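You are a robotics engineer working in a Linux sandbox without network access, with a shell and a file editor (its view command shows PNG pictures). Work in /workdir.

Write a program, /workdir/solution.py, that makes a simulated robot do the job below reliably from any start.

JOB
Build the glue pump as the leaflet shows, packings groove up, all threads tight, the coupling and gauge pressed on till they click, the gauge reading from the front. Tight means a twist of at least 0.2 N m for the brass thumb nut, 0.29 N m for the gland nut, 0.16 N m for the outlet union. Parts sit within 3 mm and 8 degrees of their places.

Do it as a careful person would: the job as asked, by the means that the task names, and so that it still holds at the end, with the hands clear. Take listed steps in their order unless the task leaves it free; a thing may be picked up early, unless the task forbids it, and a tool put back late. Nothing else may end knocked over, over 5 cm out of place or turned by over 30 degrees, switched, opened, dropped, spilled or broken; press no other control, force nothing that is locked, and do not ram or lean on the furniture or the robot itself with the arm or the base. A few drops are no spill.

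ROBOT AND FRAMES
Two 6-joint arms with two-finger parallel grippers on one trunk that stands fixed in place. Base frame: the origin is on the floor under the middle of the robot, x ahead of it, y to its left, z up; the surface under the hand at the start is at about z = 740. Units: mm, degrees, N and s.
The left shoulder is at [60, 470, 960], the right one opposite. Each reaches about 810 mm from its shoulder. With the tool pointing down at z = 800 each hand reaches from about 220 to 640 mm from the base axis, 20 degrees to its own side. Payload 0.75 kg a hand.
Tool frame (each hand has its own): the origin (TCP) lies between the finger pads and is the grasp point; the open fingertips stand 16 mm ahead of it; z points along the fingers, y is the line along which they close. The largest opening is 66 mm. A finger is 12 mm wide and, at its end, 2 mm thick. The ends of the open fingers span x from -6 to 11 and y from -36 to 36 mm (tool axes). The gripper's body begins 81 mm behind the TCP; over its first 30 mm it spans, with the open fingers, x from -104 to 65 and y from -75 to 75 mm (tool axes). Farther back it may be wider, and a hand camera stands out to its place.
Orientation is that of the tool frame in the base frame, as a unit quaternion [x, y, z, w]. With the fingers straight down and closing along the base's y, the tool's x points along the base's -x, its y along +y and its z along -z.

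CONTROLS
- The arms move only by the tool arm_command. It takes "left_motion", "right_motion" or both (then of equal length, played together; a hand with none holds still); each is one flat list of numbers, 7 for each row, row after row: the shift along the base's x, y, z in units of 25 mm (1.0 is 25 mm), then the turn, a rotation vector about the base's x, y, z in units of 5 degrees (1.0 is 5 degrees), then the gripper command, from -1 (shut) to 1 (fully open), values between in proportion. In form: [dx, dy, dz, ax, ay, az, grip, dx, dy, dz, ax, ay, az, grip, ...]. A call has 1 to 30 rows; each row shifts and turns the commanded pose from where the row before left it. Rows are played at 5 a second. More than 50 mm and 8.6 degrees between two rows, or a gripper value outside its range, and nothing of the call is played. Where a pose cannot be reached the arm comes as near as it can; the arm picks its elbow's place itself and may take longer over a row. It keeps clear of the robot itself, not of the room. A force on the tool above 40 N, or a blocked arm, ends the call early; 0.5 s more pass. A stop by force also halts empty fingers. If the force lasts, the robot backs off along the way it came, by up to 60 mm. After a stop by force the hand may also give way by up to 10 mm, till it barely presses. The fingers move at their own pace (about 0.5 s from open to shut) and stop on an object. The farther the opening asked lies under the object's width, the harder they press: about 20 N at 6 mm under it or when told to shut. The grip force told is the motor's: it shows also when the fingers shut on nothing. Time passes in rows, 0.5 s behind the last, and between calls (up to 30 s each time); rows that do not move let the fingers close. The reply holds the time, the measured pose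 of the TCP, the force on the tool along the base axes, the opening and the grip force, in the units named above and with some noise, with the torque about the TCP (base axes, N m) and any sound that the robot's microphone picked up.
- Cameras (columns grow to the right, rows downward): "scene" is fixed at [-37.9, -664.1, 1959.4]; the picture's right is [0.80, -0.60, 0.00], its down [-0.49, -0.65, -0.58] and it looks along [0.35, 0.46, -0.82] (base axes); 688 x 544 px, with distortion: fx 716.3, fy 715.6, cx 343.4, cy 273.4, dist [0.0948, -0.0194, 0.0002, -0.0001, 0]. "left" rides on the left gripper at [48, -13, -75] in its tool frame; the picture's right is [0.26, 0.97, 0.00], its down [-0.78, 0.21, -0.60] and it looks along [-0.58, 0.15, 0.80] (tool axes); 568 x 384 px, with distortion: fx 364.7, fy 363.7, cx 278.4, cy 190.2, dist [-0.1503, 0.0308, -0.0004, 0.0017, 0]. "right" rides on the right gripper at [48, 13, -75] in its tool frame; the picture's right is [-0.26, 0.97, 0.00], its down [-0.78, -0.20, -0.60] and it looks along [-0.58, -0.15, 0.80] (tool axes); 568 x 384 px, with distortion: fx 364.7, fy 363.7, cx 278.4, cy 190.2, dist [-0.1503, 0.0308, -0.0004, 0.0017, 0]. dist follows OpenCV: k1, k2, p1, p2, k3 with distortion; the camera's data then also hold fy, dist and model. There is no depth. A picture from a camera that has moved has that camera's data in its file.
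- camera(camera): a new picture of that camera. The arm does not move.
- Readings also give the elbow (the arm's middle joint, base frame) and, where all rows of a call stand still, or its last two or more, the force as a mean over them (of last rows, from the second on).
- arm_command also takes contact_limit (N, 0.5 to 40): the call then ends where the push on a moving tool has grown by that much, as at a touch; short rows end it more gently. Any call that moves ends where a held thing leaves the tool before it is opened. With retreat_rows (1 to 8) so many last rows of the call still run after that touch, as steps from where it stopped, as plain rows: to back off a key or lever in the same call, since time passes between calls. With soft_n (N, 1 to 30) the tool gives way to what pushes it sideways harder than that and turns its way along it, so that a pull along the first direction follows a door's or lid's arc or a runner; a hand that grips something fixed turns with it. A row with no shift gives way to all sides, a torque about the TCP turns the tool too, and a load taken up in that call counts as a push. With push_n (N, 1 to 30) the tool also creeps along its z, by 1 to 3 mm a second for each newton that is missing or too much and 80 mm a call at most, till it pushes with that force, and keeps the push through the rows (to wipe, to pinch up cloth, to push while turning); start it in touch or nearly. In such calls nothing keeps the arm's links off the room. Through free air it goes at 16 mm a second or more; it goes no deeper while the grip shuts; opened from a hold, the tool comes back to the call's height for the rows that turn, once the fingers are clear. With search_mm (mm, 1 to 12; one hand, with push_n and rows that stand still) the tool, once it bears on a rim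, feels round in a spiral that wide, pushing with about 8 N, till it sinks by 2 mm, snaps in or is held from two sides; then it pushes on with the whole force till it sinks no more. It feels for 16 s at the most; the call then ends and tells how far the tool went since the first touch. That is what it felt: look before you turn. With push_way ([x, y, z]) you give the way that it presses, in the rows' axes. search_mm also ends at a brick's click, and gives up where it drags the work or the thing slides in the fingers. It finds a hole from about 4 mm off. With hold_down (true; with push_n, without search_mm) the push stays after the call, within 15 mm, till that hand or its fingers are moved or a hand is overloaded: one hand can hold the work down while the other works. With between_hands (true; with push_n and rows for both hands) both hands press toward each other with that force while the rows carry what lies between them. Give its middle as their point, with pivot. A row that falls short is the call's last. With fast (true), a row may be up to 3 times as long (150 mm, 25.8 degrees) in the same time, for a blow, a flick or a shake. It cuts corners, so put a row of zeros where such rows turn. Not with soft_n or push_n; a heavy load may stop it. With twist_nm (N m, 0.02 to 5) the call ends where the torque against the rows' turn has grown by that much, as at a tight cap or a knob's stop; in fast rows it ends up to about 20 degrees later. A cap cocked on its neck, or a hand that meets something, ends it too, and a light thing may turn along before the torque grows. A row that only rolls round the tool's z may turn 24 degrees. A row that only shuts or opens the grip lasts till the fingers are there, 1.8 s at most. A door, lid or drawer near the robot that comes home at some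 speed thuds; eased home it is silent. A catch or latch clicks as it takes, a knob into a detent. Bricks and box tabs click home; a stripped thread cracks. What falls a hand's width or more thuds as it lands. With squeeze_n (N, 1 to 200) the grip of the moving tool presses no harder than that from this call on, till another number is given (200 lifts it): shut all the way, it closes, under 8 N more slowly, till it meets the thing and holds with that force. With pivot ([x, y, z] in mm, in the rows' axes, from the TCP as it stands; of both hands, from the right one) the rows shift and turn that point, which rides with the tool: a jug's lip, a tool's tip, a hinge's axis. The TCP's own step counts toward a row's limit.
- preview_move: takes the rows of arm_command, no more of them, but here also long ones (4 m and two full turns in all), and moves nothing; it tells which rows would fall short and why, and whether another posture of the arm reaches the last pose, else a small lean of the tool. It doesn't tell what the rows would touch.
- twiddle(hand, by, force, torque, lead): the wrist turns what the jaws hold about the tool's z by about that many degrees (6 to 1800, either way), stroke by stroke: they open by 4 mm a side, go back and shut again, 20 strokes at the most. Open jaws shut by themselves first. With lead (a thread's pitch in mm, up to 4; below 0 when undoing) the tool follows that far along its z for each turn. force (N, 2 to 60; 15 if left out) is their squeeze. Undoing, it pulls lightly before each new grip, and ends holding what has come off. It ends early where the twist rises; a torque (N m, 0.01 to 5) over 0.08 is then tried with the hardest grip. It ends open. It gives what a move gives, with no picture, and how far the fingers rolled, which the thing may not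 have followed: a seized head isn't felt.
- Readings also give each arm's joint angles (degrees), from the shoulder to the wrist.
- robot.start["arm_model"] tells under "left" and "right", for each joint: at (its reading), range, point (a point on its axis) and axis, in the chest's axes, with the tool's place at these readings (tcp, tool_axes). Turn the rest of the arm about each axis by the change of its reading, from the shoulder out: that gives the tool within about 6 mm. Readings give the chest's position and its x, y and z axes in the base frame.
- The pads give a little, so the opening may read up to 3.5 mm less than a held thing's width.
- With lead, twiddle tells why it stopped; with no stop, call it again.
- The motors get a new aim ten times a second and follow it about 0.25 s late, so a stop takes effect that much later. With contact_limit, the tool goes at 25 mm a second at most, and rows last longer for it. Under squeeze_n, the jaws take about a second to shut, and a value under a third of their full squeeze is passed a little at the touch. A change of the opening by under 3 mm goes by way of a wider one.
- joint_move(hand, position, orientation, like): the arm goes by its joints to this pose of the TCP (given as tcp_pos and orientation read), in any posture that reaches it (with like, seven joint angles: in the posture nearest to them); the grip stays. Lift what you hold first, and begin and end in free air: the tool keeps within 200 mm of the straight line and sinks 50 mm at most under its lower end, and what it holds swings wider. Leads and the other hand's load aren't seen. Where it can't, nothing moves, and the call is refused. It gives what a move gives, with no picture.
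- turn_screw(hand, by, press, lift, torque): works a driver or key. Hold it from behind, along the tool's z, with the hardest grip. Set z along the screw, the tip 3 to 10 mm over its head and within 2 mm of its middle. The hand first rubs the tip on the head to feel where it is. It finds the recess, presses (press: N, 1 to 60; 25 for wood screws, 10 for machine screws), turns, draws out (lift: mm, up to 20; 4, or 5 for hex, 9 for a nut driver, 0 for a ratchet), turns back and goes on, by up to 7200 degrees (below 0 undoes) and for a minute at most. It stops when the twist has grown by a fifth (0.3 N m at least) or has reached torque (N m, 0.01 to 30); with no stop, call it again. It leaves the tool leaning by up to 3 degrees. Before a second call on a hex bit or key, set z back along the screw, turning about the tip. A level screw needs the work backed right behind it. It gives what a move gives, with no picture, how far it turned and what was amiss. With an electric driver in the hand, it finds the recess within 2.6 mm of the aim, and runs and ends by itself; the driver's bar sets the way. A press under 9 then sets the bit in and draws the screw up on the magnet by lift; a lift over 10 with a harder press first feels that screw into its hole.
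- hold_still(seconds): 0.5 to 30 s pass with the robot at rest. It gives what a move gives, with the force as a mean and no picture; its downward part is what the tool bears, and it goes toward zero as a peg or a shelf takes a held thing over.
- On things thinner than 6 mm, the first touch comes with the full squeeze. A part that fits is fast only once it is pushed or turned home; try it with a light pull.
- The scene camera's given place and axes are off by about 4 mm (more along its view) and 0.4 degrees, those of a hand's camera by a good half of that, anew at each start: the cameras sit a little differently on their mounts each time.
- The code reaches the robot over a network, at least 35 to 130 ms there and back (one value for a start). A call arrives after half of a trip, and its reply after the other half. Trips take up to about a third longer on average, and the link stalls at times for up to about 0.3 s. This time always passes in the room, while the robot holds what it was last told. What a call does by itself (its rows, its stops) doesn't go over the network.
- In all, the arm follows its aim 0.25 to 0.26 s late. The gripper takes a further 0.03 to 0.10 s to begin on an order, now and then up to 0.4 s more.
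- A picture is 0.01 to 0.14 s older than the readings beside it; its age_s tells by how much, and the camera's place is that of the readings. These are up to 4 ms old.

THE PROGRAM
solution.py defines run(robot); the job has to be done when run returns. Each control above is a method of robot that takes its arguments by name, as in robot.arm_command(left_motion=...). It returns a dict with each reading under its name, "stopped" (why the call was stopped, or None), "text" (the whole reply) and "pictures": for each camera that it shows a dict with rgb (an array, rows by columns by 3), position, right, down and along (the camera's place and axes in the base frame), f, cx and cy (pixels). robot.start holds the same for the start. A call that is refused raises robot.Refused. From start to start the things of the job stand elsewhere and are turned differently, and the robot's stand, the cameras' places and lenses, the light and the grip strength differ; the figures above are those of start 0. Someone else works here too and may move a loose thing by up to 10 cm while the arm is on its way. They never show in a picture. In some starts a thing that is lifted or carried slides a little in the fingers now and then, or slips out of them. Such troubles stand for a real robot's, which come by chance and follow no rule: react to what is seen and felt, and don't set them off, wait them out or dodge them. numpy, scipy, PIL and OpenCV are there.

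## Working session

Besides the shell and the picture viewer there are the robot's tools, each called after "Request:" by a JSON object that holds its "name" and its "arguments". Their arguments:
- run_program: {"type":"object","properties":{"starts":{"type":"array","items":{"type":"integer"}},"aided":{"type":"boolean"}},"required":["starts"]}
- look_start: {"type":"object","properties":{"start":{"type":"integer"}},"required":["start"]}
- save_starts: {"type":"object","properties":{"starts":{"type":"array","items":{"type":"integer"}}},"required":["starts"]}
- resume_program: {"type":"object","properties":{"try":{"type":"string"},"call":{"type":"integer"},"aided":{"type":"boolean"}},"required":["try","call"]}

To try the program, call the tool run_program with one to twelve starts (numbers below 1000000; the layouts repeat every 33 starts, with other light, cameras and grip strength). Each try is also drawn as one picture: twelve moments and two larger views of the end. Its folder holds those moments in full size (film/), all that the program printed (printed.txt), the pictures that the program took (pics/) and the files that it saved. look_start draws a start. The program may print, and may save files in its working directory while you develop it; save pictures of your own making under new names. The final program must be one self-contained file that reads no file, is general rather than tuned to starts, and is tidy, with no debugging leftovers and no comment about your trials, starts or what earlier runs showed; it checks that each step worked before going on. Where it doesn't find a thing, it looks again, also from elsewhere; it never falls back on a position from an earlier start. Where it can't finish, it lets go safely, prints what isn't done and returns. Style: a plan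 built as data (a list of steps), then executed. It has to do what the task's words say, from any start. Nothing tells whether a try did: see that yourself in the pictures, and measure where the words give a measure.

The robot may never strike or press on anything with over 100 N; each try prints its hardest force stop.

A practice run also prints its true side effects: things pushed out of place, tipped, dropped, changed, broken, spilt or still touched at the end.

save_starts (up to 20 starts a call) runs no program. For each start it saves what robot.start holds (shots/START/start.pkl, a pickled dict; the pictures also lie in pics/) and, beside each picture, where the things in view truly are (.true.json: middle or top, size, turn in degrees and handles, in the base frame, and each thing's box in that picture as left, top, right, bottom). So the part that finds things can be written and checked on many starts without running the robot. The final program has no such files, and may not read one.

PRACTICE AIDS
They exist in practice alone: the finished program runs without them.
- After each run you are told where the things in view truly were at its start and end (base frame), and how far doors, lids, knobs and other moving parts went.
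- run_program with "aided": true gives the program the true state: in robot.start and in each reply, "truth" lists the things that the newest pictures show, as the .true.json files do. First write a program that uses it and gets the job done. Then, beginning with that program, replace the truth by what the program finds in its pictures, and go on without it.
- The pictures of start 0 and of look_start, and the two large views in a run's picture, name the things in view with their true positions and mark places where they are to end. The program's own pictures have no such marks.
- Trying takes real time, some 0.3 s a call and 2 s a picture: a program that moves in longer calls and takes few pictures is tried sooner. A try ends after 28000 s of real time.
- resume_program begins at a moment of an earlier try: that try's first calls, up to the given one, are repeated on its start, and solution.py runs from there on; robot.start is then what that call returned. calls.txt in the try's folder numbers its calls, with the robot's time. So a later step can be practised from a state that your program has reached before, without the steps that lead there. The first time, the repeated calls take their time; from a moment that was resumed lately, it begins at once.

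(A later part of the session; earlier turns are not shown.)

```bash
cd /workdir; cat src/b_shapes.py src/c_sight.py
```

```text
from a_arm import *
from functools import lru_cache
from scipy.spatial import ConvexHull


# ------------------------------------------------------------------ the parts

class Kind:
    """A sort of part: turned outlines of (radius, height), listed outward over the top and on round.

    A corner with a third entry is too faint to look for. face: the height and the radii of the round top face.
    """

    def __init__(self, name, colour=None, face=None, profile=(), ball=0.0, pieces=(), lines=(), ground=None, period=0):
        self.name, self.colour, self.face, self.ball = name, colour, face, ball
        self.pieces, self.period = pieces, period
        self.ground = ground or face and ("table", face[2] + 8)
        if ball:
            profile = [(0.97 * ball * np.sin(a), ball * (1 + 0.97 * np.cos(a)), 0) for a in np.linspace(0, np.pi, 9)]
        self.cones, self.rings = np.zeros((0, 6)), np.zeros((0, 6))
        self.lines = np.array(lines, float).reshape(-1, 6)
        if len(profile):
            corners = np.array([corner[:2] for corner in profile], float)
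            following = np.roll(corners, -1, 0)
            out = (following - corners)[:, ::-1] * [-1, 1] / norm(following - corners, axis=1)[:, None]
            out += np.roll(out, 1, 0)
            sharp = [len(corner) == 2 and corner[0] > 0 for corner in profile]
            self.cones = np.c_[0 * corners, corners, following][corners[:, 0] + following[:, 0] > 0.01]
            self.rings = np.c_[0 * corners, corners, out / norm(out, axis=1)[:, None]][sharp]
        for piece, (x, y, z) in pieces:
            self.cones = np.vstack([self.cones, piece.cones + [x, y, 0, z, 0, z]])
            self.rings = np.vstack([self.rings, piece.rings + [x, y, 0, z, 0, 0]])
            self.lines = np.vstack([self.lines, piece.lines + [x, y, z] * 2])
        self.height = self.cones[:, 3].max()
        self.radius = (norm(self.cones[:, :2], axis=1) + self.cones[:, [2, 4]].max(1)).max()
        self.mark = np.array([0, 0, face[0] if face else self.height])

    def rests(self, steepest=180):
        """The ways in which it can lie on a table: (tilt, height of the middle of its underside)."""
        if self.ball or self.pieces or self is GASKET:
            return [(0, 0.0)]
        radii, heights = (np.linspace(self.cones[:, k], self.cones[:, k + 2], 21)[1::2] for k in (2, 3))
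        centre = np.array([0, np.average(heights, weights=radii ** 2 * (self.cones[:, 3] - self.cones[:, 5]))])
        corners = np.vstack([self.cones[:, 2:4], self.cones[:, 2:4] * [-1, 1]])
        hull, rests = ConvexHull(corners), []
        for ends, (out, up, offset) in zip(corners[hull.simplices], hull.equations):
            along = (ends - centre) @ [up, -out] / (-offset - up * centre[1])
            if out > -1e-6 and min(along) < -0.15 and max(along) > 0.15:
                rests.append((round(np.degrees(np.arccos(-up))), -offset))
        return sorted(rest for rest in rests if rest[0] <= steepest)

    @lru_cache(None)
    def columns(self):
        """Upright cylinders (x, y, radius, top) that together hold it."""
        tops = {}
        for x, y, r, z in self.cones[:, :4]:
            tops[x, y, r] = max(z, tops.get((x, y, r), 0))
        if self.ground and self.ground[0] == "green":
            tops.update({(x, y, 27): PLATE for x in np.linspace(-100, 100, 7) for y in (-27, 11, 49)})
        if self is CASTING:
            tops.update({(0.65 * x, 0.65 * y, 10): 19 for x, y, _ in CORNERS})
        return np.array([(x, y, r, z) for (x, y, r), z in tops.items()
                         if not any(key[:2] == (x, y) and key[2] > r and top >= z for key, top in tops.items())])

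    def blocks(self, starts, ways):
        """Which of these rays, in the part's own frame, hit it."""
        cx, cy, r0, z0, r1, z1 = self.cones.T
        (x, y, z), (dx, dy, dz) = starts.T[:, :, None], ways.T[:, :, None]
        x, y, flat = x - cx, y - cy, z0 == z1
        slope = (r1 - r0) / np.where(flat, 1, z1 - z0)
        r, dr = r0 + slope * (z - z0), slope * dz
        a, b, c = dx * dx + dy * dy - dr * dr + 1e-12, x * dx + y * dy - r * dr, x * x + y * y - r * r
        root = np.sqrt(np.maximum(b * b - a * c, 0))
        t = (z0 - z) / (dz + 1e-12)
        r = np.hypot(x + t * dx, y + t * dy)
        hit = flat & (t > 0) & ((r - r0) * (r - r1) <= 0)
        for t in (-b - root) / a, (-b + root) / a:
            hit |= ~flat & (root > 0) & (t > 0) & ((z + t * dz - z0) * (z + t * dz - z1) <= 0)
        return hit.any(1)

    def outline(self, eye, step):
        """Points and tangents of the edges that show from eye, in the part's own frame."""
        edges = []
        for x, y, r, z, out, up in self.rings:
            count = max(10, int(2 * np.pi * r / step))
            angles = (np.arange(count) + 0.5) * 2 * np.pi / count
            radial = np.c_[np.cos(angles), np.sin(angles), 0 * angles]
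            edges.append(np.c_[radial * r + [x, y, z], cross(UP, radial), radial * out + up * UP])
        lines = [(line[:3], line[3:], UP) for line in self.lines]
        for x, y, r, top, r1, bottom in self.cones:
            away = eye[:2] - [x, y]
            if r == r1 and top - bottom > 4 and norm(away) > 1.3 * r:
                for side in -1, 1:
                    radial = spin(heading(away) + side * np.degrees(np.arccos(r / norm(away))))[:, 0]
                    lines.append((radial * r + [x, y, bottom], radial * r + [x, y, top], radial))
        for start, end, out in lines:
            count = max(1, int(norm(end - start) / step / 2))
            points = start + (np.arange(count)[:, None] + 0.5) / count * (end - start)
            edges.append(np.c_[points, np.tile(np.r_[(end - start) / norm(end - start), out], (count, 1))])
        if self.ball:
            # A polished ball shows its rim and, more clearly, the mirrored horizon.
            toward = (eye - self.ball * UP) / norm(eye - self.ball * UP)
            angles = np.linspace(0, 2 * np.pi, max(20, int(5 * self.ball / step)), endpoint=False)
            level = np.c_[np.cos(angles), np.sin(angles), 0 * angles]
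            for out in toward + level, cross(toward, level[::2]):
                out /= norm(out, axis=1)[:, None]
                along = np.roll(out, 1, 0) - np.roll(out, -1, 0)
                edges.append(np.c_[self.ball * (UP + out), along / norm(along, axis=1)[:, None], out])
        points, tangents, out = np.split(np.vstack(edges), 3, axis=1)
        shows = ~self.blocks(points + 0.12 * out, eye - points)
        return points[shows], tangents[shows]


class Body:
    """A part at a place: base is the middle of its underside."""

    def __init__(self, kind, base, axes=np.eye(3)):
        self.kind, self.base, self.axes = kind, np.array(base, float), axes
        self.support = self.shown = self.evidence = 0.0
        self.unrest = 0  # the largest tilt that a knock or a fall may have given it

    def point(self, *local):
        return self.base + self.axes @ np.array(local, float)

    def mark(self):
        return self.point(*self.kind.mark)

    def middle(self):
        return self.point(0, 0, self.kind.height / 2)

    def heading(self):
        return heading(self.axes[:, 1]) - 90

    def tilt(self):
        return np.degrees(np.arccos(np.clip(self.axes[2, 2], -1, 1)))

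    def blocks(self, points, eye):
        return self.kind.blocks((points - self.base) @ self.axes, (eye - points) @ self.axes)

    def columns(self):
        """Upright cylinders (x, y, radius, top) that together hold it."""
        kind, (upright, aside) = self.kind, (abs(self.axes[2, 2]), norm(self.axes[:2, 2]))
        if self.tilt() > 25:
            top = self.middle()[2] + upright * kind.height / 2 + aside * kind.radius
            return np.array([[*self.middle()[:2], np.hypot(aside * kind.height / 2, kind.radius), top]])
        columns = kind.columns()
        return np.insert(self.base + columns[:, [0, 1, 3]] @ self.axes.T, 2, columns[:, 2], axis=1)


def resting(kind, rest, bearing, spot):
    """The part lying in one of its ways, its middle over a spot of the ground, its top toward bearing."""
    axes = spin(bearing) @ turn([0, rest[0], 0])
    return Body(kind, spot + rest[1] * UP - axes[:, 2] * [1, 1, 0] * kind.height / 2, axes)


def polygon(corners):
    return [(*a, *b) for a, b in zip(corners, corners[1:] + corners[:1])]


PACKING = [(6.4, 0), (6.4, 8), (8.4, 8), (9.7, 5, 0), (11.1, 8), (13, 8), (13, 0)]
SEAT = Kind("valve seat", "white", (16, 8.8, 15), [(5.8, 0), (5.8, 13), (8.8, 16), (15, 16), (15, 0)])
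LARGE_BALL = Kind("large ball", "bright", (13, 0, 6.8), ball=9.5)
SMALL_BALL = Kind("small ball", "bright", (9.6, 0, 5), ball=7)
CAGE = Kind("ball cage", "brass", (34, 0, 17.6), [(0, 34), (17.2, 34), (18.5, 32.7), (18.5, 0), (15.4, 0), (15.4, 31, 0), (0, 31)])
CYLINDER = Kind("cylinder", "steel", (76, 19.4, 22),
                [(19.4, 0, 0), (19.4, 76), (22, 76), (22, 62.3), (27, 62.3), (27, 59, 0), (23.6, 59, 0), (23.6, 0)])
GASKET = Kind("gasket", "orange", (8, 22.6, 27.4), [(22.6, 0), (22.6, 8), (27.4, 8), (27.4, 0)])
PISTON = Kind("piston", "white", (16, 0, 19), [(0, 101), (4, 101), (6, 98), (6, 16), (19, 16), (19, 0), (0, 0)])
NUT = Kind("thumb nut", "brass", (15, 4.3, 13.2),
           [(4.3, 0), (4.3, 15), (13.2, 15), (13.5, 5.5), (8.5, 5), (8.5, 0)])
RING = Kind("support ring", "brass", (8, 6.6, 13), [(6.3, 0), (6.3, 7), (7.5, 8), (13, 8), (13, 0)])
BLUE = Kind("blue packing", "blue", (8, 6.4, 13), PACKING)
WHITE = Kind("white packing", "white", (8, 6.4, 13), PACKING)
GLAND = Kind("gland nut", "brass", (22, 6.7, 22.7), [(6.7, 16, 0), (6.7, 22), (22.8, 22), (22.8, 0), (18.5, 0), (18.5, 16, 0)])
COUPLING = Kind("coupling", "red", (24.5, 0, 10), [(0, 24.5), (10, 24.5), (10, 21.3), (7.5, 21.3, 0), (7.5, 17.4, 0), (11, 17.4),
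                                                   (11, 0), (6.5, 0), (6.5, 11, 0), (0, 11)])
UNION = Kind("outlet union", "steel", (29, 0, 15), [(0, 45), (4, 45), (4, 31), (15, 29), (15, 0), (11.5, 0), (11.5, 25, 0), (0, 25)])
GAUGE = Kind("gauge", "white", (30, 20, 22.3), [(0, 30), (20, 30), (22.3, 29.5), (22.3, 27.5, 0), (22, 27.4, 0), (22, 14.3), (19.5, 12.3),
                                                (11.5, 12.3), (11.5, 0), (5.5, 0), (4.3, 1.5), (4.3, 12, 0), (0, 12)], period=360)
BOX = Kind("stuffing box", "steel", (43, 14, 18), [(13.7, 14, 0), (13.7, 41.5), (15, 43), (18, 43), (18, 17, 0), (28.1, 17), (28.1, 0)])
EAR = Kind("ear", "green", (17.2, 4.9, 11.2), [(4.9, 6, 0), (4.9, 17.2), (11.2, 17.2), (11.2, 6)])
POCKET = Kind("pocket", "steel", (26, 15.5, 19), [(5.8, 20), (15.5, 20.1, 0), (15.5, 26), (19, 26), (19, 20)])
STUD = Kind("stud", "steel", (121, 0, 3.5), [(0, 121), (2.9, 121), (4, 119.5, 0), (4, 97, 0), (6.5, 97), (6.5, 20), (0, 20)])
BOSS = Kind("outlet boss", "steel", (34, 4.3, 11), [(4.3, 20, 0), (4.3, 32), (6.5, 34), (11, 34), (11, 20)])
NIPPLE = Kind("gauge nipple", "brass", (38, 0, 2.6), [(0, 38), (2.6, 38), (4, 36, 0), (4, 27.5), (7.7, 27.4, 0), (7.7, 20, 0), (0, 20)],
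              lines=polygon([spin(angle) @ [9, 0, 27.5] for angle in range(30, 360, 60)]))
NEEDLE = 225
CORNERS = [spin(angle)[:, 0] * 58 for angle in (90, 210, 330)]
BOSS_AT, NIPPLE_AT, PLATE = (98, 10, 0), (-96.5, 10, 0), 20
CASTING = Kind("top casting", "steel", BOX.face, pieces=[(BOX, (0, 0, 0))] + [(EAR, at) for at in CORNERS], ground=("table", 48), period=120,
               lines=[np.array([(30, side, 15), (48, side, 15)]) @ spin(heading(at)).T for at in CORNERS for side in (-7.7, 7.7)])
PLATE_EDGES = polygon([(-122, -49, 18), (122, -49, 18), (122, 71, 18), (-122, 71, 18)])


def pump_of(pieces):
    return Kind("pump foot", "steel", POCKET.face, pieces=pieces, lines=PLATE_EDGES, ground=("green", 28))


FOOT = pump_of([(POCKET, (0, 0, 0)), (BOSS, BOSS_AT), (NIPPLE, NIPPLE_AT)] + [(STUD, at) for at in CORNERS])
LOOSE = {SEAT: 1, LARGE_BALL: 1, CAGE: 1, CYLINDER: 1, GASKET: 1, PISTON: 1, CASTING: 1, NUT: 3, RING: 1,
         BLUE: 2, WHITE: 1, GLAND: 1, COUPLING: 1, SMALL_BALL: 1, UNION: 1, GAUGE: 1}
from b_shapes import *
import copy
from scipy import fft, special


# ------------------------------------------------------------------ the pictures

FINGER = np.array([(16, -0.3, 9.2, 0, 2), (-25, -17, 19, 3.5, 18), (-36, -21, 27, 4.5, 23),
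                   (-48, -26, 30, 6, 26), (-58, -23, 24, 7, 26.5)])


def sample(picture, pixels):
    grid = pixels.reshape(-1, pixels.shape[-2], 2).astype(np.float32)
    found = cv2.remap(picture, grid, None, cv2.INTER_LINEAR, borderMode=cv2.BORDER_REPLICATE)
    return found.reshape(pixels.shape[:-1] + picture.shape[2:])


def edge_field(picture):
    """Each pixel's edge direction as a doubled angle, of length near 1 on a clear edge."""
    dx, dy = (cv2.Sobel(picture, -1, a, 1 - a, scale=1 / 8) for a in (1, 0))
    xx, yy, xy = (cv2.transform(a * b, np.ones((1, 3))) for a, b in ((dx, dx), (dy, dy), (dx, dy)))
    return np.dstack([xx - yy, 2 * xy]) / (xx + yy + 50)[..., None]


class View:
    """One picture of a hand's camera, and where that camera truly was."""

    def __init__(self, arm, picture):
        self.arm, self.opening, self.rgb = arm, arm.opening, picture["rgb"]
        self.focus = np.array([picture["f"], picture.get("fy", picture["f"])])
        self.middle, self.lens = np.array([picture["cx"], picture["cy"]]), np.array(picture["dist"], float)
        hand = camera_axes(picture) @ arm.mount[1].T
        self.joints = arm.inverse(picture["position"] - hand @ arm.mount[0], hand, arm.joints)
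        self.place()
        self.free = self.beside_fingers()

    @property
    @lru_cache(2)
    def picture(self):
        return cv2.GaussianBlur(self.rgb.astype(np.float32), (0, 0), 0.7)

    @property
    @lru_cache(2)
    def field(self):
        return cv2.GaussianBlur(edge_field(self.picture), (0, 0), 1)

    def place(self):
        errors, mount = self.arm.errors, self.arm.mount
        self.at, self.hand, self.jacobian = self.arm.truly(self.joints)
        self.eye = self.at + self.hand @ (mount[0] + errors[6:9])
        self.axes = self.hand @ turn(errors[9:12]) @ mount[1]

    def imagined(self, joints, opening):
        """What this camera would take in from another posture."""
        view = copy.copy(self)
        view.joints, view.opening = joints, opening
        view.place()
        if opening != self.opening:
            view.free = view.beside_fingers()
        return view

    def pixels(self, points):
        local = (points - self.eye) @ self.axes
        x, y = (np.clip(local[..., k] / np.maximum(local[..., 2], 1), -1.5, 1.5) for k in (0, 1))
        (k1, k2, p1, p2, k3), r = self.lens, x * x + y * y
        gain = 1 + r * (k1 + r * (k2 + r * k3)) + 2 * (p1 * y + p2 * x)
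        return np.stack([x * gain + p2 * r, y * gain + p1 * r], -1) * self.focus + self.middle

    def beside_fingers(self):
        free = np.zeros(self.rgb.shape[:2], np.uint8)
        free[1:-1, 1:-1] = 1
        for side in -1, 1:
            for pair in zip(FINGER, FINGER[1:]):
                corners = np.array([(x, side * (self.opening / 2 + y), row[0])
                                    for row in pair for x in row[1:3] for y in row[3:]])
                hull = cv2.convexHull(self.pixels(self.at + corners @ self.hand.T).astype(np.int32))
                cv2.fillConvexPoly(free, hull, 0)
        return cv2.erode(free, cv2.getStructuringElement(cv2.MORPH_ELLIPSE, (11, 11)))

    def shows(self, pixels):
        return sample(self.free, pixels) > 0

    def edges(self, body, others=(), spacing=3.0, near=None):
        """The body's visible edge points, their pixels, the normals there, and the visible share."""
        step = spacing * norm(body.mark() - self.eye) / self.focus[0]
        points, tangents = body.kind.outline((self.eye - body.base) @ body.axes, step)
        points, tangents = body.base + points @ body.axes.T, tangents @ body.axes.T
        if near:
            close = norm(points - near[0], axis=1) < near[1]
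            points, tangents = points[close], tangents[close]
        if not len(points):
            return points, points[:, :2], points[:, :2], 0.0
        pixels = self.pixels(points)
        along = self.pixels(points + 0.1 * tangents) - pixels
        normals = along[:, ::-1] * [-1, 1] / (norm(along, axis=1)[:, None] + 1e-9)
        keep = self.shows(pixels)
        for other in others:
            keep[keep] = ~other.blocks(points[keep] + 0.004 * (self.eye - points[keep]), self.eye)
        return points[keep], pixels[keep], normals[keep], keep.mean()

    def search(self, body, others, reach, near=None):
        """The shift of the body, across the line of sight, that lays its edges on the picture's."""
        _, pixels, normals, _ = self.edges(body, others, 4.0, near)
        if len(pixels) < 8:
            return 0.0, np.zeros(3)
        depth = max((body.mark() - self.eye) @ self.axes[:, 2], 50)
        reach = int(reach * self.focus[0] / depth) + 2
        steps = np.arange(-reach, reach + 1, 1 + reach // 16)
        shifts = np.stack(np.meshgrid(steps, steps), -1).reshape(-1, 2)
        doubled = np.c_[normals[:, 0] ** 2 - normals[:, 1] ** 2, 2 * normals.prod(1)]
        scores = (sample(self.field, pixels + shifts[:, None]) * doubled).sum(2).mean(1)
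        best = np.argmax(scores - 0.03 * (norm(shifts, axis=1) / reach) ** 2)
        level = np.eye(3)[:2]
        rates = self.pixels(body.mark() + level) - self.pixels(body.mark())
        return scores[best], np.linalg.lstsq(rates.T, shifts[best], rcond=None)[0] @ level

    def nearest_edges(self, pixels, normals, width):
        """How far along each normal the picture's edge lies, and how clear it is."""
        offsets = np.arange(-width - 1.5, width + 1.51, 0.5)
        across, along = pixels[:, None] + offsets[:, None] * normals[:, None], normals[:, None, ::-1] * [1, -1]
        profile = sum(sample(self.picture, across + k * along) for k in (-1, 0, 1)) / 3
        slope, offsets = norm(profile[:, 2:] - profile[:, :-2], axis=2), offsets[2:-2]
        before, here, after = slope[:, :-2], slope[:, 1:-1], slope[:, 2:]
        merit = (here >= before) * (here > after) * np.sqrt(here) * np.exp(-(offsets / width) ** 2)
        best = np.arange(len(merit)), merit.argmax(1)
        before, here, after, found = before[best], here[best], after[best], merit[best] > 0
        miss = offsets[best[1]] + found * 0.25 * (before - after) / np.minimum(before - 2 * here + after, -1e-6)
        return miss, found * here ** 2 / (here ** 2 + 64)

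    def fit(self, guess, others=(), reach=0.0, doubt=(5, 5, 0.01, 0.01, 0.01, 3), frame=np.eye(3), near=None):
        """The pose near guess that the picture shows. doubt: mm along and degrees about frame's axes."""
        body = Body(guess.kind, guess.base, guess.axes)
        if reach:
            body.base += self.search(body, others, reach, near)[1]
        prior, moved = np.diag(np.r_[doubt[:3], np.radians(doubt[3:])] ** -2.0), np.zeros(6)
        for width in 3.5, 2.5, 2.0, 1.5, 1.5:
            points, pixels, normals, body.shown = self.edges(body, others, near=near)
            if len(points) < 12:
                body.support = body.evidence = 0.0
                return body
            miss, clear = self.nearest_edges(pixels, normals, width)
            rates = np.stack([((self.pixels(points + 0.01 * way) - pixels) * normals).sum(1) for way in np.eye(3)], 1)
            mark = body.mark()
            rates = 100 * np.c_[rates @ frame, cross(points - mark, rates) @ frame]
            step = np.zeros(6)
            for _ in range(3):
                weights = clear / (1 + ((miss - rates @ step) / (0.4 * width)) ** 2) / 4
                step = np.linalg.solve((rates.T * weights) @ rates + prior, (rates.T * weights) @ miss - prior @ moved)
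            moved += step
            rotation = turn(np.degrees(frame @ step[3:]))
            body.axes, body.base = rotation @ body.axes, mark + frame @ step[:3] + rotation @ (body.base - mark)
            body.support = np.mean(clear * np.exp(-(miss - rates @ step) ** 2))
            body.evidence = (body.support - 0.3) * len(points)
        return body

    def lying_at(self, kind, spot, others, reach, rests):
        """The part in that of its resting poses, its middle on the line of sight to spot, which the picture bears out best."""
        guesses = []
        for rest in rests:
            rise = resting(kind, rest, 0, spot).middle()[2] - spot[2]
            under = spot + (self.eye - spot) * [1, 1, 0] * rise / (self.eye - spot)[2]
            turned = []
            for bearing in range(0, kind.period if kind.pieces else 360 if rest[0] % 180 else 1, 12):
                body = resting(kind, rest, bearing, under)
                score, shift = self.search(body, others, reach)
                body.base += shift
                turned.append((score, body))
            guesses += sorted(turned, key=lambda guess: -guess[0])[:4]
        return max((self.fit(body, others, doubt=(5, 5, 0.5, 1, 1, 8)) for _, body in guesses), key=lambda fit: fit.evidence)

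    def table_colour(self):
        """The table is the bluest large surface in a picture."""
        colours = cv2.blur(self.rgb, (5, 5))[::4, ::4][self.free[::4, ::4] > 0]
        colours = colours[colours[:, 1] > 55]
        if len(colours) < 100:
            return np.array([130, 150, 165])
        blueness = tint_of(colours) @ [-1, 1] - abs(tint_of(colours).sum(1) + 0.07) / 2
        return np.median(colours[abs(blueness - np.percentile(blueness, 85)) < 0.05], 0)

    def has_colour(self, body):
        """Whether a small part shows its colour; the larger ones are known well enough by their edges."""
        kind = body.kind
        if kind.ball or kind.height > 25:
            return True
        points = np.array([(r0 + r1) / 2 * CIRCLE + (z0 + z1) / 2 * UP for _, _, r0, z0, r1, z1 in kind.cones])
        pixels = self.pixels(body.base + points @ body.axes.T)
        like, shown = likeness(sample(self.picture, pixels), self.table_colour())[kind.colour], self.shows(pixels)
        return like[shown].sum() > 0.55 * shown.sum()

    def turned_to_fit(self, body):
        """How well each heading, in steps of one degree, lays the body's edges on the picture's."""
        points, tangents = body.kind.outline(UP * 1e4, 4.0)
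        spins = np.array([spin(angle).T for angle in range(360)])
        pixels = self.pixels(body.base + points @ spins)
        x, y = np.moveaxis(self.pixels(body.base + (points + 0.1 * tangents) @ spins) - pixels, -1, 0)
        field = sample(cv2.GaussianBlur(self.field, (0, 0), 1.1), pixels)
        agreement = (field[..., 0] * (y * y - x * x) - field[..., 1] * 2 * x * y) / (x * x + y * y + 1e-9)
        return ((agreement - 0.1) * self.shows(pixels)).mean(1)

    def needle(self, gauge):
        """How red the dial is along each heading, in steps of one degree."""
        spokes = np.array([spin(angle)[:, 0] for angle in range(360)])[:, None] * np.arange(6, 15, 0.5)[:, None]
        pixels = self.pixels(gauge.mark() + spokes)
        red = tint_of(sample(self.picture, pixels))[..., 0]
        return ndimage.gaussian_filter1d(((red - np.median(red)) * self.shows(pixels)).mean(1), 2, mode="wrap")

    def candidates(self, kinds):
        """Places on the table where a round top face of these kinds seems to lie."""
        height, size = self.eye[2] - TABLE, 600
        scale, nadir = height / 300, self.eye[:2]
        ahead = self.axes[:2, 2] / max(-self.axes[2, 2], 0.5)
        corner = nadir + ahead * height * 0.8 - size / 2 * scale
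        grid = np.dstack([*np.meshgrid(np.arange(size), np.arange(size), indexing="ij")]) * scale + corner
        pixels = self.pixels(np.dstack([grid, np.full((size, size), TABLE)]))
        flat, free = sample(self.picture, pixels), self.shows(pixels)
        kx, ky = np.meshgrid(fft.fftfreq(size), fft.rfftfreq(size), indexing="ij")
        k, angle = (2 * np.pi * np.hypot(kx, ky) + 1e-6).astype(np.float32), np.arctan2(ky, kx).astype(np.float32)
        field, soft = edge_field(flat) * free[..., None], np.exp(-0.3 * k * k)
        edges = soft * (fft.rfft2(field[..., 1]) * np.sin(2 * angle) - fft.rfft2(field[..., 0]) * np.cos(2 * angle))
        tints = {name: soft * fft.rfft2(like * free) for name, like in likeness(flat, self.table_colour()).items()}
        for kind in kinds:
            z, inner, outer = kind.face
            grow = height / (height - z)
            radii = [r * grow / scale * k for r in (inner, outer) if r]
            rings = fft.irfft2(edges * sum(special.j0(x) - 2 * special.j1(x) / x for x in radii)) / len(radii)
            tint = fft.irfft2(tints[kind.colour] * special.j0((inner + outer) / 2 * grow / scale * k))
            around = fft.irfft2(tints[kind.ground[0]] * special.j0(kind.ground[1] * grow / scale * k))
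            score = rings * (0.15 + 0.85 * tint) * np.clip(around / (0.85 if kind.ball else 0.6) + 0.1, 0, 1)
            peaks = np.argwhere((score == cv2.dilate(score, np.ones((15, 15)))) & (score > 0.22))
            for peak in sorted(peaks, key=lambda at: -score[tuple(at)])[:LOOSE.get(kind, 1) + 3]:
                yield score[tuple(peak)], Body(kind, [*nadir + (grid[tuple(peak)] - nadir) / grow, TABLE])


def tint_of(rgb):
    """Redness and blueness against green, which do not change with the brightness."""
    logs = np.log(np.asarray(rgb, np.float32) + 8)
    return logs[..., [0, 2]] - logs[..., 1:2]


def likeness(rgb, table):
    """How much each pixel looks like each of the materials."""
    red, blue = np.moveaxis(tint_of(rgb) - tint_of(table), -1, 0)
    light = rgb[..., 1] / np.float32(table[1])
    glare = np.clip((rgb.min(-1) - 205) / 30, 0, 1)

    def within(value, low, high, soft=0.06):
        return np.clip(np.minimum(value - low, high - value) / soft + 0.5, 0, 1)

    return {"table": within(red, -0.13, 0.08, 0.04) * within(blue, -0.07, 0.1, 0.04) * within(light, 0.5, 9),
            "black": within(light, -1, 0.55) * within(blue, -0.15, 0.2),
            "bright": within(light / (cv2.medianBlur(rgb[..., 1].astype(np.uint8), 31) + 1.0) * table[1], 1.08, 9, 0.15)
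            * within(blue, -0.3, 0.1),
            "steel": within(red, -0.2, 0.24) * within(blue, -0.2, 0.15),
            "white": np.maximum(within(red - blue, 0.09, 0.42) * within(blue, -0.24, 0.03), glare),
            "brass": np.maximum(within(red, 0.1, 0.55) * within(blue, -1.4, -0.2), 0.7 * glare),
            "orange": within(red, 0.5, 1.3) * within(blue, -1.5, -0.33),
            "red": within(red, 0.6, 3) * within(blue, -0.75, 0.3),
            "blue": within(red, -2, -0.25) * within(blue, 0.15, 1),
            "green": within(red, -0.8, -0.04) * within(blue, -0.6, -0.16)}
```

```bash
cd /workdir; cat dev/lab.py dev/stub.py dev/n.sh dev/s.sh dev/ov.py dev/build.py dev/x.py; ls runs | tail -30
```

```text
"""development harness: notes, overlays, checkpoints"""
import sys,pickle,time,builtins,os; sys.path[:0]=['/workdir/dev','/workdir/src']
import numpy as np,cv2
np.set_printoptions(suppress=True,precision=1,linewidth=200,floatmode='fixed')
LOG=[]; N=[0]
class Rec:
    def __init__(s,robot): s._r=robot; s.start=robot.start; s.Refused=robot.Refused; s.n=0; s.last=None; s.log=[]
    def __getattr__(s,n):
        if n.startswith('__'): raise AttributeError(n)
        f=getattr(s._r,n)
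        def g(**kw):
            r=f(**kw); s.n+=1; s.last=r
            if 'truth' in r: s.truth=r['truth']
            t=r['text']; extra=[l for l in t.split('\n') if not any(l.startswith(k) for k in('clock','left_','right_','chest'))]
            with open('replies.txt','a') as o: o.write(f"{s.n} {n} {({k:v for k,v in kw.items() if 'motion' not in k})} t={r.get('clock')} {' | '.join(extra) if n!='camera' else ''}\n")
            return r
        return g
ROBOT=[None]
def fmt(v): return f'{v:.2f}' if isinstance(v,(float,np.floating)) else str(v)
def lab_truth(robot,goal):
    return ' '.join(f"{t['name'].split()[-1]}({t['centre'][0]:.0f},{t['centre'][1]:.0f},{t['centre'][2]-740:.0f} t{t['tilt']} y{t['yaw']:.0f})" for t in getattr(robot,'truth',[]) if NAMES.get(t['name'])==goal.kind.name and np.linalg.norm(np.array(t['centre'][:2])-goal.base[:2])<25)
NAMES={'pump foot':'pump foot','ceramic valve seat':'valve seat','large steel ball':'large ball','brass ball cage':'ball cage','pump cylinder':'cylinder','orange gasket':'gasket','pump piston':'piston','top casting':'top casting','support ring':'support ring','blue packing':'blue packing','white packing':'white packing','small steel ball':'small ball','brass thumb nut':'thumb nut','gland nut':'gland nut','red rod coupling':'coupling','outlet union':'outlet union','pressure gauge':'gauge'}
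builtins.lab_truth=lab_truth
def lab_where(job,at):
    a=job.active; return dict(d=a.rates(job.load.held.base)[0]-at,F=np.array(a.reply[a.name+'_contact_force']),op=a.opening)
builtins.lab_where=lab_where
builtins.lab_fits=lambda fits,step:' '.join(f"{f.support:.2f}@{f.base[2]-740-step.at[2]:.0f}" for f in fits)
def note(tag,view=None,*bodies,**kw):
    if 'state' in kw:
        job=kw['state']; k=len(job.world.pump.kind.pieces)-6
        with open(f'cp_{k}.pkl','wb') as f: P(f).dump((ROBOT[0].n,job))
        kw=dict(step=k,clock=job.active.reply['clock'] if job.active else 0)
    s=f"{ROBOT[0].n if ROBOT[0] else ''} {tag} "+' '.join(f'[{b.kind.name} {b.base} s{b.support:.2f} v{b.shown:.2f}]' for b in bodies)+' '+' '.join(f'{k}={fmt(v)}' for k,v in kw.items())
    if view is not None:
        N[0]+=1; s+=f' #{N[0]}'; sc=1.5; W=np.array([567,383]); im=cv2.resize(np.ascontiguousarray(view.rgb[::-1,::-1,::-1]),None,fx=sc,fy=sc,interpolation=cv2.INTER_CUBIC)
        for b in bodies:
            for p in view.edges(b,[o for o in bodies if o is not b],5)[1]: cv2.circle(im,tuple(((W-p+.5)*sc*16-8).astype(int).tolist()),12,(255,0,255),-1,cv2.LINE_AA,4)
        os.makedirs('ov',exist_ok=True); cv2.putText(im,f'{N[0]} {tag}',(5,20),0,.7,(0,255,255),2); cv2.imwrite(f'ov/{N[0]:03d}.jpg',im)
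        r=view.arm.robot; view.arm.robot=None
        pickle.dump((tag,view,[(b.kind.name,b.base,b.axes) for b in bodies]),open(f'ov/{N[0]:03d}.pkl','wb')); view.arm.robot=r
    with open('notes.txt','a') as o: o.write(s+'\n')
builtins.note=note
import b_shapes
KINDS={k.name:k for k in vars(b_shapes).values() if isinstance(k,b_shapes.Kind)}
class P(pickle.Pickler):
    def persistent_id(s,o):
        if isinstance(o,Rec): return 'robot'
        if isinstance(o,b_shapes.Kind) and KINDS.get(o.name) is o: return o.name
        if isinstance(o,np.ndarray) and o.shape[:2]==(384,568): return 'none'
class U(pickle.Unpickler):
    def persistent_load(s,i): return ROBOT[0] if i=='robot' else None if i=='none' else KINDS[i]
def save(name,state):
    with open(f'cp_{name}.pkl','wb') as f: P(f).dump((ROBOT[0].n,state))
    note('checkpoint '+str(name))
def restore(path):
    n,state=U(open(path,'rb')).load()
    if ROBOT[0]: ROBOT[0].n=n
    return state
def begin(robot): ROBOT[0]=Rec(robot); return ROBOT[0]
import a_arm
_follow=a_arm.Arm.go
def follow(self,path,*a,**kw):
    q0=self.joints.copy(); a0=self.aim.copy(); r=_follow(self,path,*a,**kw)
    with open('follow.txt','a') as o: o.write(f"{ROBOT[0].n if ROBOT[0] else 0} {self.name[0]} n{len(path)} "+' '.join(k+'='+','.join(f'{x:.2f}' for x in v) for k,v in dict(want=path[-1]-q0,daim=self.aim-a0,got=self.joints-q0,lead=self.aim-self.joints,sag=self.sag,fr=self.friction,q=self.joints).items())+'\n')
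    return r
a_arm.Arm.go=follow
def run_all(robot,plan=None):
    import f_job,traceback
    job=f_job.Job(begin(robot)); left=list(plan or f_job.PLAN); job.survey()
    while left:
        try: job.carry_out(left[0]); del left[0]; note("DONE",state=job)
        except Exception as e:
            print('IMPASSE',left[0].kind.name,repr(e)); note('IMPASSE',why=e)
            if not isinstance(e,(f_job.Trouble,f_job.Impasse)): traceback.print_exc(file=sys.stdout)
            left=left[max(1,len(left)-3):]; job.withdraw(); job.placed=job.lost_at=None
    job.withdraw(); print('end')
import sys; sys.path[:0]=['/workdir/dev','/workdir/src']
import lab
def run(robot): lab.run_all(robot)
#!/bin/bash
# notes of a run: n.sh RUN_start from to [width]
d=/workdir/runs/$1; sed 's/np.float64//g; s/np.int64//g; s/  */ /g; s/(the readings are from after the stop)//; s/; the commanded pose is now the measured one//' $d/notes.txt | awk -v a=${2:-0} -v b=${3:-99999} '$1>=a && $1<=b' | cut -c1-${4:-200}
#!/bin/bash
# s.sh RUN "kind" stepno [lines] [width]
bash /workdir/dev/n.sh $1 0 99999 330 | awk -v k="$2" -v n=$3 'n>1 && $0 ~ "DONE step="(n-1)" "{f=1;next} n==1{f=1} f{print} $0 ~ "DONE step="n" "{exit}' | grep -v "trim tries=[0-2]\|pump \[pump" | sed 's/\[pump[a-z ]* \[[^]]*\] \(s[0-9.]*\)[^]]*\]/P\1/; s/\[[a-z][a-z ]* \[[^]]*\] \(s[0-9.]*\) \(v[0-9.]*\)\]/\1 \2/; s/cost=((\([0-9]*\)[^,]*,/c\1/; s/all=.*truth//; s/least=.*//' | cut -c1-${5:-125} | head -${4:-30}
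import sys,glob,cv2; sys.path[:0]=['/workdir/dev']
from sheet import sheet
d=sorted(glob.glob(f'/workdir/runs/{sys.argv[1]}*'),key=len)[0]; fs=[f'{d}/ov/{i:03d}.jpg' for i in eval(sys.argv[2])]
ims=[i for i in map(cv2.imread,fs) if i is not None]; c=int(sys.argv[3]); sheet(ims,c,'/workdir/tmp/a.jpg',float(sys.argv[4]) if len(sys.argv)>4 else min(1,1700/c/852))
"""joins src/*.py into one self-contained file"""
import re,glob,sys,ast
HEAD='''"""Builds the glue pump: surveys the table with the hand cameras, then works through PLAN, checking each step."""
import copy
import re
from collections import namedtuple
from functools import lru_cache, partial
from itertools import product

import cv2
import numpy as np
from scipy import fft, ndimage, special
from scipy.optimize import linear_sum_assignment
from scipy.spatial import ConvexHull
from scipy.spatial.transform import Rotation
'''
out=[]
for f in sorted(glob.glob('/workdir/src/[a-z]_*.py')):
    lines=[l for l in open(f).read().split('\n') if not re.match(r'(import|from) ',l) and not l.strip().startswith('note(')]
    out.append('\n'.join(lines).strip('\n'))
text=HEAD+'\n'+'\n\n\n'.join(out)+'\n'
assert 'lab_' not in text and 'note(' not in text and 'truth' not in text
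ast.parse(text); open(sys.argv[1] if len(sys.argv)>1 else '/workdir/tmp/built.py','w').write(text); print(text.count('\n'),'lines')
import lab; from f_job import *
import f_job
def load(path):
    H=lab.restore(path)
    for v in H.views.values():
        v.rgb=np.zeros((384,568,3),np.uint8); v.free=v.beside_fingers()
    return H
def go_on(job,upto=99):
    left=PLAN[len(job.world.pump.kind.pieces)-6:upto]
    try:
        while left:
            job.carry_out(left[0]); del left[0]; note("DONE",state=job)
    except (Trouble,Impasse) as t: print("Not done",t)
    job.withdraw()
029_start8
030_start8
031_start8
032_start8
033_start0
033_start12
033_start13
033_start18
033_start19
033_start2
033_start24
033_start27
033_start28
033_start3
033_start5
033_start8
034_start2
035_start13
036_start1
036_start11
036_start16
036_start26
036_start31
036_start35
036_start4
036_start51
036_start57
036_start6
036_start60
036_start9
```

```bash
cd /workdir; for s in 1 4 6 9 11 16 26 31 35 51 57 60; do echo "== $s"; cut -c1-110 runs/036_start$s/printed.txt | uniq -c | head -24; done
```

```text
== 1
      1 valve seat: it did not go right down
      1 end
== 4
      3 valve seat: it did not go on
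      1 cylinder: the fingers did not close on the cylinder
      1 top casting: it did not go right down
      1 thumb nut: the left fingers are shut on nothing
      1 gauge: it does not read from the front
      1 end
== 6
      1 thumb nut: the left arm was stopped: stopped in row 6 (left hand): the arm was blocked (hand on something outs
      1 thumb nut: it is not in its place
      1 IMPASSE thumb nut Impasse('no hand can stand the thumb nut up again')
      9 small ball: its place is not to be seen
      1 IMPASSE small ball Impasse('9 attempts at the small ball failed')
      9 outlet union: its place is not to be seen
      1 IMPASSE outlet union Impasse('9 attempts at the outlet union failed')
      9 gauge: its place is not to be seen
      1 IMPASSE gauge Impasse('9 attempts at the gauge failed')
      1 end
== 9
      1 top casting: the left arm was stopped: it fell short
      1 top casting: it did not go right down
      1 top casting: its place is not to be seen
      3 top casting: it did not go right down
      1 end
== 11
      1 cylinder: it did not go right down
      1 thumb nut: it is not in its place
      1 thumb nut: the left fingers are shut on nothing
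      1 support ring: the left arm was stopped: stopped in row 5 (left hand): the held thing left the tool; the comman
      2 small ball: it sits too high
      1 outlet union: the right arm was stopped: it fell short
      8 outlet union: the right hand does not reach [513.0 -17.0 825.0]
      1 IMPASSE outlet union Impasse('9 attempts at the outlet union failed')
      3 While withdrawing: the right hand does not reach [513.0 -17.0 825.0]
      1 gauge: the right hand does not reach [407.0 140.0 859.0]
      1 end
== 16
      1 top casting: it did not go on
      1 top casting: its place is not to be seen
      1 thumb nut: the left arm was stopped: stopped in row 3 (left hand): the force on the tool passed its limit at 4
      1 thumb nut: the left arm was stopped: stopped in row 4 (left hand): the force on the tool passed its limit at 4
      4 thumb nut: the left arm was stopped: stopped in row 3 (left hand): the force on the tool passed its limit at 4
      1 thumb nut: the left arm was stopped: stopped in row 4 (left hand): the force on the tool passed its limit at 4
      2 thumb nut: the left arm was stopped: stopped in row 3 (left hand): the force on the tool passed its limit at 4
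      1 IMPASSE thumb nut Impasse('9 attempts at the thumb nut failed')
      1 While withdrawing: the left arm was stopped: stopped in row 3 (left hand): the force on the tool passed its li
      2 small ball: the left arm was stopped: it fell short
      1 end
== 26
      6 top casting: it did not go right down
      1 gauge: it does not read from the front
      1 end
== 31
      1 end
== 35
      3 outlet union: its place is not to be seen
      2 gauge: it sits too high
      1 end
== 51
      9 valve seat: the left fingers are shut on nothing
      1 IMPASSE valve seat Impasse('9 attempts at the valve seat failed')
      1 end
== 57
      1 large ball: it is not in its place
      1 end
== 60
      1 valve seat: the left fingers are shut on nothing
      1 gasket: the left fingers are shut on nothing
      1 gasket: the left arm was stopped: stopped in row 3 (left hand): the held thing left the tool; the commanded po
      1 gasket: the left fingers are shut on nothing
      9 small ball: the left arm was stopped: it fell short
      1 IMPASSE small ball Impasse('9 attempts at the small ball failed')
      1 gauge: it sits too high
      1 end
```

```bash
cd /workdir; bash dev/s.sh 036_start6 x 9 70 170 | tail -50
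```

```text
424 stroke turned=251.29 stopped=False op=25.30 d=[0.0 0.0 2.1] c=[ 0.4 0.3 -1.7] tw=0.10
428 stroke turned=351.49 stopped=False op=25.70 d=[ 0.0 0.8 -0.1] c=[ 0.7 0.2 -2.0] tw=0.08
432 stroke turned=451.57 stopped=False op=25.80 d=[ 0.0 -0.4 -0.1] c=[ 0.3 0.2 -2.3] tw=0.11
436 stroke turned=551.42 stopped=False op=25.30 d=[ 0.0 -0.9 0.1] c=[ 0.2 0.5 -2.7] tw=0.10
440 stroke turned=651.27 stopped=False op=25.70 d=[ 0.0 2.0 -0.3] c=[ 0.8 0.7 -3.0] tw=0.07
444 stroke turned=751.46 stopped=False op=25.80 d=[ 0.0 -0.9 -0.6] c=[ 0.5 0.6 -3.3] tw=0.09
448 stroke turned=851.38 stopped=False op=25.30 d=[ 0.0 0.4 -0.2] c=[ 0.6 0.5 -3.7] tw=0.09
452 stroke turned=951.57 stopped=False op=25.80 d=[0.0 0.7 0.9] c=[ 0.6 0.7 -4.0] tw=0.08
456 stroke turned=1051.73 stopped=False op=25.80 d=[ 0.0 0.4 -0.6] c=[ 0.6 0.6 -4.3] tw=0.06
460 stroke turned=1151.68 stopped=False op=25.30 d=[ 0.0 -1.2 -0.5] c=[ 0.4 0.7 -4.7] tw=0.10
464 stroke turned=1251.71 stopped=False op=25.30 d=[ 0.0 0.5 -2.7] c=[ 0.4 0.7 -5.0] tw=0.12
468 stroke turned=1352.03 stopped=False op=25.80 d=[ 0.0 1.0 -0.4] c=[ 0.7 0.9 -5.3] tw=0.09
472 stroke turned=1452.30 stopped=False op=25.70 d=[ 0.0 -1.0 -0.4] c=[ 0.8 0.8 -5.7] tw=0.07
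476 stroke turned=1552.46 stopped=False op=25.30 d=[ 0.0 -2.0 0.0] c=[ 0.5 0.6 -6.0] tw=0.09
480 stroke turned=1652.40 stopped=False op=25.80 d=[ 0.0 -0.4 1.4] c=[ 0.7 0.7 -6.3] tw=0.15
484 stroke turned=1752.41 stopped=False op=25.30 d=[ 0.0 -0.5 -0.2] c=[ 0.6 1.0 -6.7] tw=0.11
488 stroke turned=1852.32 stopped=False op=25.30 d=[0.0 0.6 0.0] c=[ 0.6 0.7 -7.0] tw=0.07
492 stroke turned=1952.51 stopped=False op=25.80 d=[ 0.0 -0.3 2.5] c=[ 0.7 0.4 -7.3] tw=-0.04
494 TROUBLE why=the left arm was stopped: stopped in row 6 (left hand): the arm was blocked (hand on something outside)
495 strokes cost=91.45 arm=left lean=8 first=370 last=260
498 inspect s0.10 v1.00 Ps0.00 d=[0.1 0.0 1.0] tilt=0.18 =nut(505,85,115 t0 y13) #52
500 inspect s0.08 v1.00 Ps0.00 d=[0.1 0.1 0.7] tilt=0.36 =nut(505,85,115 t0 y13) #54
502 inspect s0.13 v1.00 Ps0.00 d=[ 0.2 -0.0 -0.6] tilt=0.15 =nut(505,85,115 t0 y13) #56
502 TROUBLE why=it is not in its place
505 search s0.36 v0.85 ev=[4] #57
507 search s0.41 v0.82 [thumb nut [ 401.8 -101.9 753.7] s0.50 v0.53] ev=[5, 5] #58
509 search s0.43 v0.80 ev=[7] #59
511 search s0.46 v0.73 ev=[6] #60
511 turn kind=thumb nut cost=10000.00 tilt=92.00 to=None
511 IMPASSE why=no hand can stand the thumb nut up again
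512 plan kind=small ball arm=right lean=0 cost=4.04 relay=[290.0 -10.0 740.0]
514 pick s0.61 v1.00 moved=[ 1.5 0.4 -0.0] yaw=-0.08 tilt=0.00 truth=ball(339,-91,7 t0 y-165) #61
518 descend tries=2 owed=1.26 miss=[0.5 0.8 0.3]
519 grip opening=12.20 force=33.10 miss=[0.5 0.8 0.3]
523 descend tries=2 owed=1.58 miss=[-0.7 -0.1 0.1]
525 plan kind=small ball arm=left lean=8 cost=5.76 relay=None
528 pick s0.45 v1.00 moved=[-0.8 -1.3 -0.0] yaw=0.01 tilt=0.00 truth=ball(294,-10,7 t3 y-155) #62
532 descend tries=2 owed=2.49 miss=[-0.1 -0.1 -0.7]
533 grip opening=12.20 force=33.30 miss=[-0.1 -0.1 -0.7]
536 held s0.40 v0.55 moved=[ 1.9 -1.2 -0.5] tilt=[0.0 0.0 0.0] #63
536 TROUBLE why=its place is not to be seen
539 held s0.46 v0.57 moved=[-2.2 0.1 0.3] tilt=[0.0 0.0 0.0] #65
539 TROUBLE why=its place is not to be seen
542 held s0.51 v0.56 moved=[-0.1 0.3 0.0] tilt=[-0.0 -0.0 0.0] #67
542 TROUBLE why=its place is not to be seen
546 descend tries=2 owed=-0.60 miss=[-0.7 1.0 -1.2]
548 plan kind=small ball arm=left lean=0 cost=4.80 relay=None
551 pick s0.60 v1.00 moved=[-1.0 2.3 -0.0] yaw=-10.01 tilt=0.00 truth=ball(294,152,7 t18 y-164) #69
555 descend tries=2 owed=-0.15 miss=[-0.0 -0.5 -0.1]
556 grip opening=12.20 force=33.10 miss=[-0.0 -0.5 -0.1]
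```

```bash
cd /workdir; awk '$1>=480 && $1<=496' runs/036_start6/replies.txt | cut -c1-420; awk '$1>=484 && $1<=496' runs/036_start6/follow.txt | cut -c1-330; bash dev/n.sh 036_start6 380 420 200; ls runs/036_start6 | head -40
```

```text
480 arm_command {'fast': True} t=873.8 left joints allow a turn about the tool's z of: [110.0, -230.0]
481 arm_command {} t=874.8 left joints allow a turn about the tool's z of: [110.0, -230.0]
482 arm_command {'fast': True} t=876.6 left joints allow a turn about the tool's z of: [230.0, -110.0]
483 arm_command {'squeeze_n': 200} t=877.6 left joints allow a turn about the tool's z of: [230.0, -110.0]
484 arm_command {'fast': True} t=880.0 left joints allow a turn about the tool's z of: [120.0, -230.0]
485 arm_command {} t=881.0 left joints allow a turn about the tool's z of: [120.0, -230.0]
486 arm_command {'fast': True} t=882.9 left joints allow a turn about the tool's z of: [230.0, -110.0]
487 arm_command {'squeeze_n': 200} t=883.9 left joints allow a turn about the tool's z of: [230.0, -110.0]
488 arm_command {'fast': True} t=886.3 left joints allow a turn about the tool's z of: [120.0, -230.0]
489 arm_command {} t=887.3 left joints allow a turn about the tool's z of: [120.0, -230.0]
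490 arm_command {'fast': True} t=889.1 left joints allow a turn about the tool's z of: [230.0, -110.0]
491 arm_command {'squeeze_n': 200} t=890.1 left joints allow a turn about the tool's z of: [230.0, -110.0]
492 arm_command {'fast': True} t=892.7 left joints allow a turn about the tool's z of: [120.0, -230.0]
493 arm_command {} t=894.0 left joints allow a turn about the tool's z of: [120.0, -230.0]
494 arm_command {'fast': True} t=895.7 left joints allow a turn about the tool's z of: [190.0, -150.0] | stops so far: 1 | stopped in row 6 (left hand): the arm was blocked (hand on something outside); the commanded pose is now the measured one
495 arm_command {} t=897.5 left joints allow a turn about the tool's z of: [190.0, -150.0] | stops so far: 1
496 joint_move {'hand': 'left', 'position': [499.5762871120055, 75.4848897030772, 921.8545444131246], 'like': [44.7, 41.6, 0.0, 58.0, -9.0, 65.8, 22.8], 'orientation': [0.20922622141189637, 0.9645267235201115, -0.015110059747208977, 0.16026313981603588]} t=898.7 stops so far: 1
484 l n8 want=-8.21,-0.29,0.47,25.50,-0.44,-114.64 daim=-8.33,-0.28,0.48,25.64,-0.58,-114.97 got=-7.99,-0.32,0.59,25.00,-0.70,-114.40 lead=-0.30,-0.51,-0.65,0.50,0.31,-0.50 sag=-0.03,-1.56,-0.09,-0.06,-0.07,-0.10 fr=0.05,1.24,0.44,0.07,0.12,0.17 q=37.59,47.92,52.50,9.40,69.69,-56.10
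486 l n5 want=8.01,-0.08,0.31,-25.01,-0.08,114.53 daim=8.33,0.28,-0.46,-25.64,0.47,115.00 got=8.02,0.08,-0.06,-24.70,0.25,114.30 lead=0.01,-0.71,-0.17,-0.44,-0.28,0.30 sag=-0.03,-1.68,-0.09,-0.10,-0.11,-0.07 fr=0.05,1.24,0.44,0.09,0.10,0.18 q=45.61,48.39,51.55,-15.30,70.76,58.10
488 l n8 want=-8.20,-0.39,0.79,25.29,-0.88,-114.52 daim=-8.30,-0.35,0.39,25.62,-0.54,-114.96 got=-8.04,-0.60,1.19,24.69,-1.21,-114.20 lead=-0.25,-0.47,-0.93,0.59,0.32,-0.57 sag=-0.03,-1.68,-0.09,-0.10,-0.11,-0.07 fr=0.05,1.24,0.44,0.09,0.10,0.18 q=37.56,47.81,52.71,9.29,69.61,-56.00
490 l n5 want=8.07,0.42,-0.74,-25.23,0.75,114.35 daim=8.33,0.28,-0.48,-25.68,0.49,115.02 got=8.13,0.65,-1.66,-25.02,1.41,114.10 lead=-0.04,-0.91,0.39,-0.40,-0.68,0.36 sag=-0.04,-1.84,0.72,-0.13,-0.19,-0.04 fr=0.04,1.24,0.44,0.10,0.06,0.19 q=45.68,48.53,50.92,-15.40,71.10,58.10
492 l n8 want=-8.15,-0.51,1.46,25.41,-1.43,-114.40 daim=-8.31,-0.43,1.27,25.67,-0.63,-115.00 got=-7.97,-0.78,1.51,24.92,-1.50,-114.30 lead=-0.27,-0.61,0.23,0.46,-0.06,-0.34 sag=-0.04,-1.84,0.72,-0.13,-0.19,-0.04 fr=0.04,1.24,0.44,0.10,0.06,0.19 q=37.60,47.80,52.35,9.40,69.85,-56.20
495 l n5 want=0.00,-0.89,-1.28,0.12,2.15,-0.30 daim=-0.01,-4.32,-1.00,0.09,2.02,-0.53 got=-0.36,-4.38,-0.52,1.01,1.57,-3.20 lead=0.36,0.06,-0.48,-0.92,0.45,2.67 sag=-0.04,-1.84,0.72,-0.13,-0.19,-0.04 fr=0.04,1.24,0.44,0.10,0.06,0.19 q=44.73,41.57,57.94,-8.99,65.76,22.80
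380 grip opening=25.70 force=33.50 miss=[ 0.5 0.5 -0.8]
384 descend tries=2 owed=0.36 miss=[0.0 0.4 0.3]
386 plan kind=thumb nut arm=left lean=15 cost=18.07 relay=None
389 pick [thumb nut [310.0 -29.7 740.0] s0.68 v1.00] moved=[0.0 0.3 0.0] yaw=0.00 tilt=0.00 truth=nut(315,-29,7 t0 y113) #46
390 trim tries=0 miss=[-0.5 0.4]
391 descend tries=1 owed=-1.15 miss=[-0.9 -0.1 0.5]
392 grip opening=25.80 force=33.40 miss=[-0.9 -0.1 0.5]
395 held [thumb nut [506.9 89.7 888.0] s0.74 v0.72] moved=[-1.0 0.2 -0.6] tilt=[ 0.1 -1.3 -0.2] #47
395 pump [pump foot [452.1 80.0 739.0] s0.39 v0.94] [thumb nut [506.9 89.7 888.0] s0.00 v0.00] whole=0.47 local=[ 0.2 -0.0 0.0] moved=[ 0.1 0.3 -0.5] yaw=-0.15 #48
398 descend tries=2 owed=1.03 miss=[ 0.4 -0.5 0.4]
399 trim tries=1 miss=[-0.2 -0.2]
399 hover d=[ 0.6 -0.2 3.7] F=[-7.2 7.7 1.2] op=25.80
400 sunk d=[ 0.5 -0.8 -1.1] F=[-3.9 3.5 3.4] op=25.80
402 wiggled d=[-0.8 0.3 -6.4] F=[-15.4 13.0 2.6] op=25.80
404 strokes cost=66.34 arm=left lean=15 first=370 last=270
407 pump [pump foot [451.6 78.9 740.0] s0.41 v0.55] [thumb nut [509.5 87.9 853.5] s0.00 v0.00] whole=0.40 local=[ 0.3 0.0 -0.0] moved=[-0.4 -1.1 1.0] yaw=0.44 #49
407 inspect [thumb nut [508.5 87.4 855.3] s0.71 v0.95] [pump foot [451.6 78.9 740.0] s0.00 v0.00] d=[-0.5 0.2 8.0] tilt=1.64 all=0.66@6 0.69@7 0.71@8 0.71@8 0.71@9 0.71@9 0.37@15 0.30@20 truth=nut(513
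412 trim tries=3 miss=[ 0.3 -0.3]
414 descend tries=2 owed=1.10 miss=[-1.9 2.8 -2.5]
416 stroke turned=50.16 stopped=False op=25.20 d=[ 0.0 3.4 -2.7] c=[ 0.7 0.5 -1.0] tw=0.07
420 stroke turned=150.78 stopped=False op=25.80 d=[-0.0 -2.4 2.1] c=[ 0.3 0.3 -1.3] tw=0.11
calls.txt
cp_1.pkl
cp_2.pkl
cp_3.pkl
cp_4.pkl
cp_5.pkl
cp_6.pkl
cp_7.pkl
cp_8.pkl
film
film.png
follow.txt
notes.txt
ov
pics
printed.txt
replies.txt
solution.py
```

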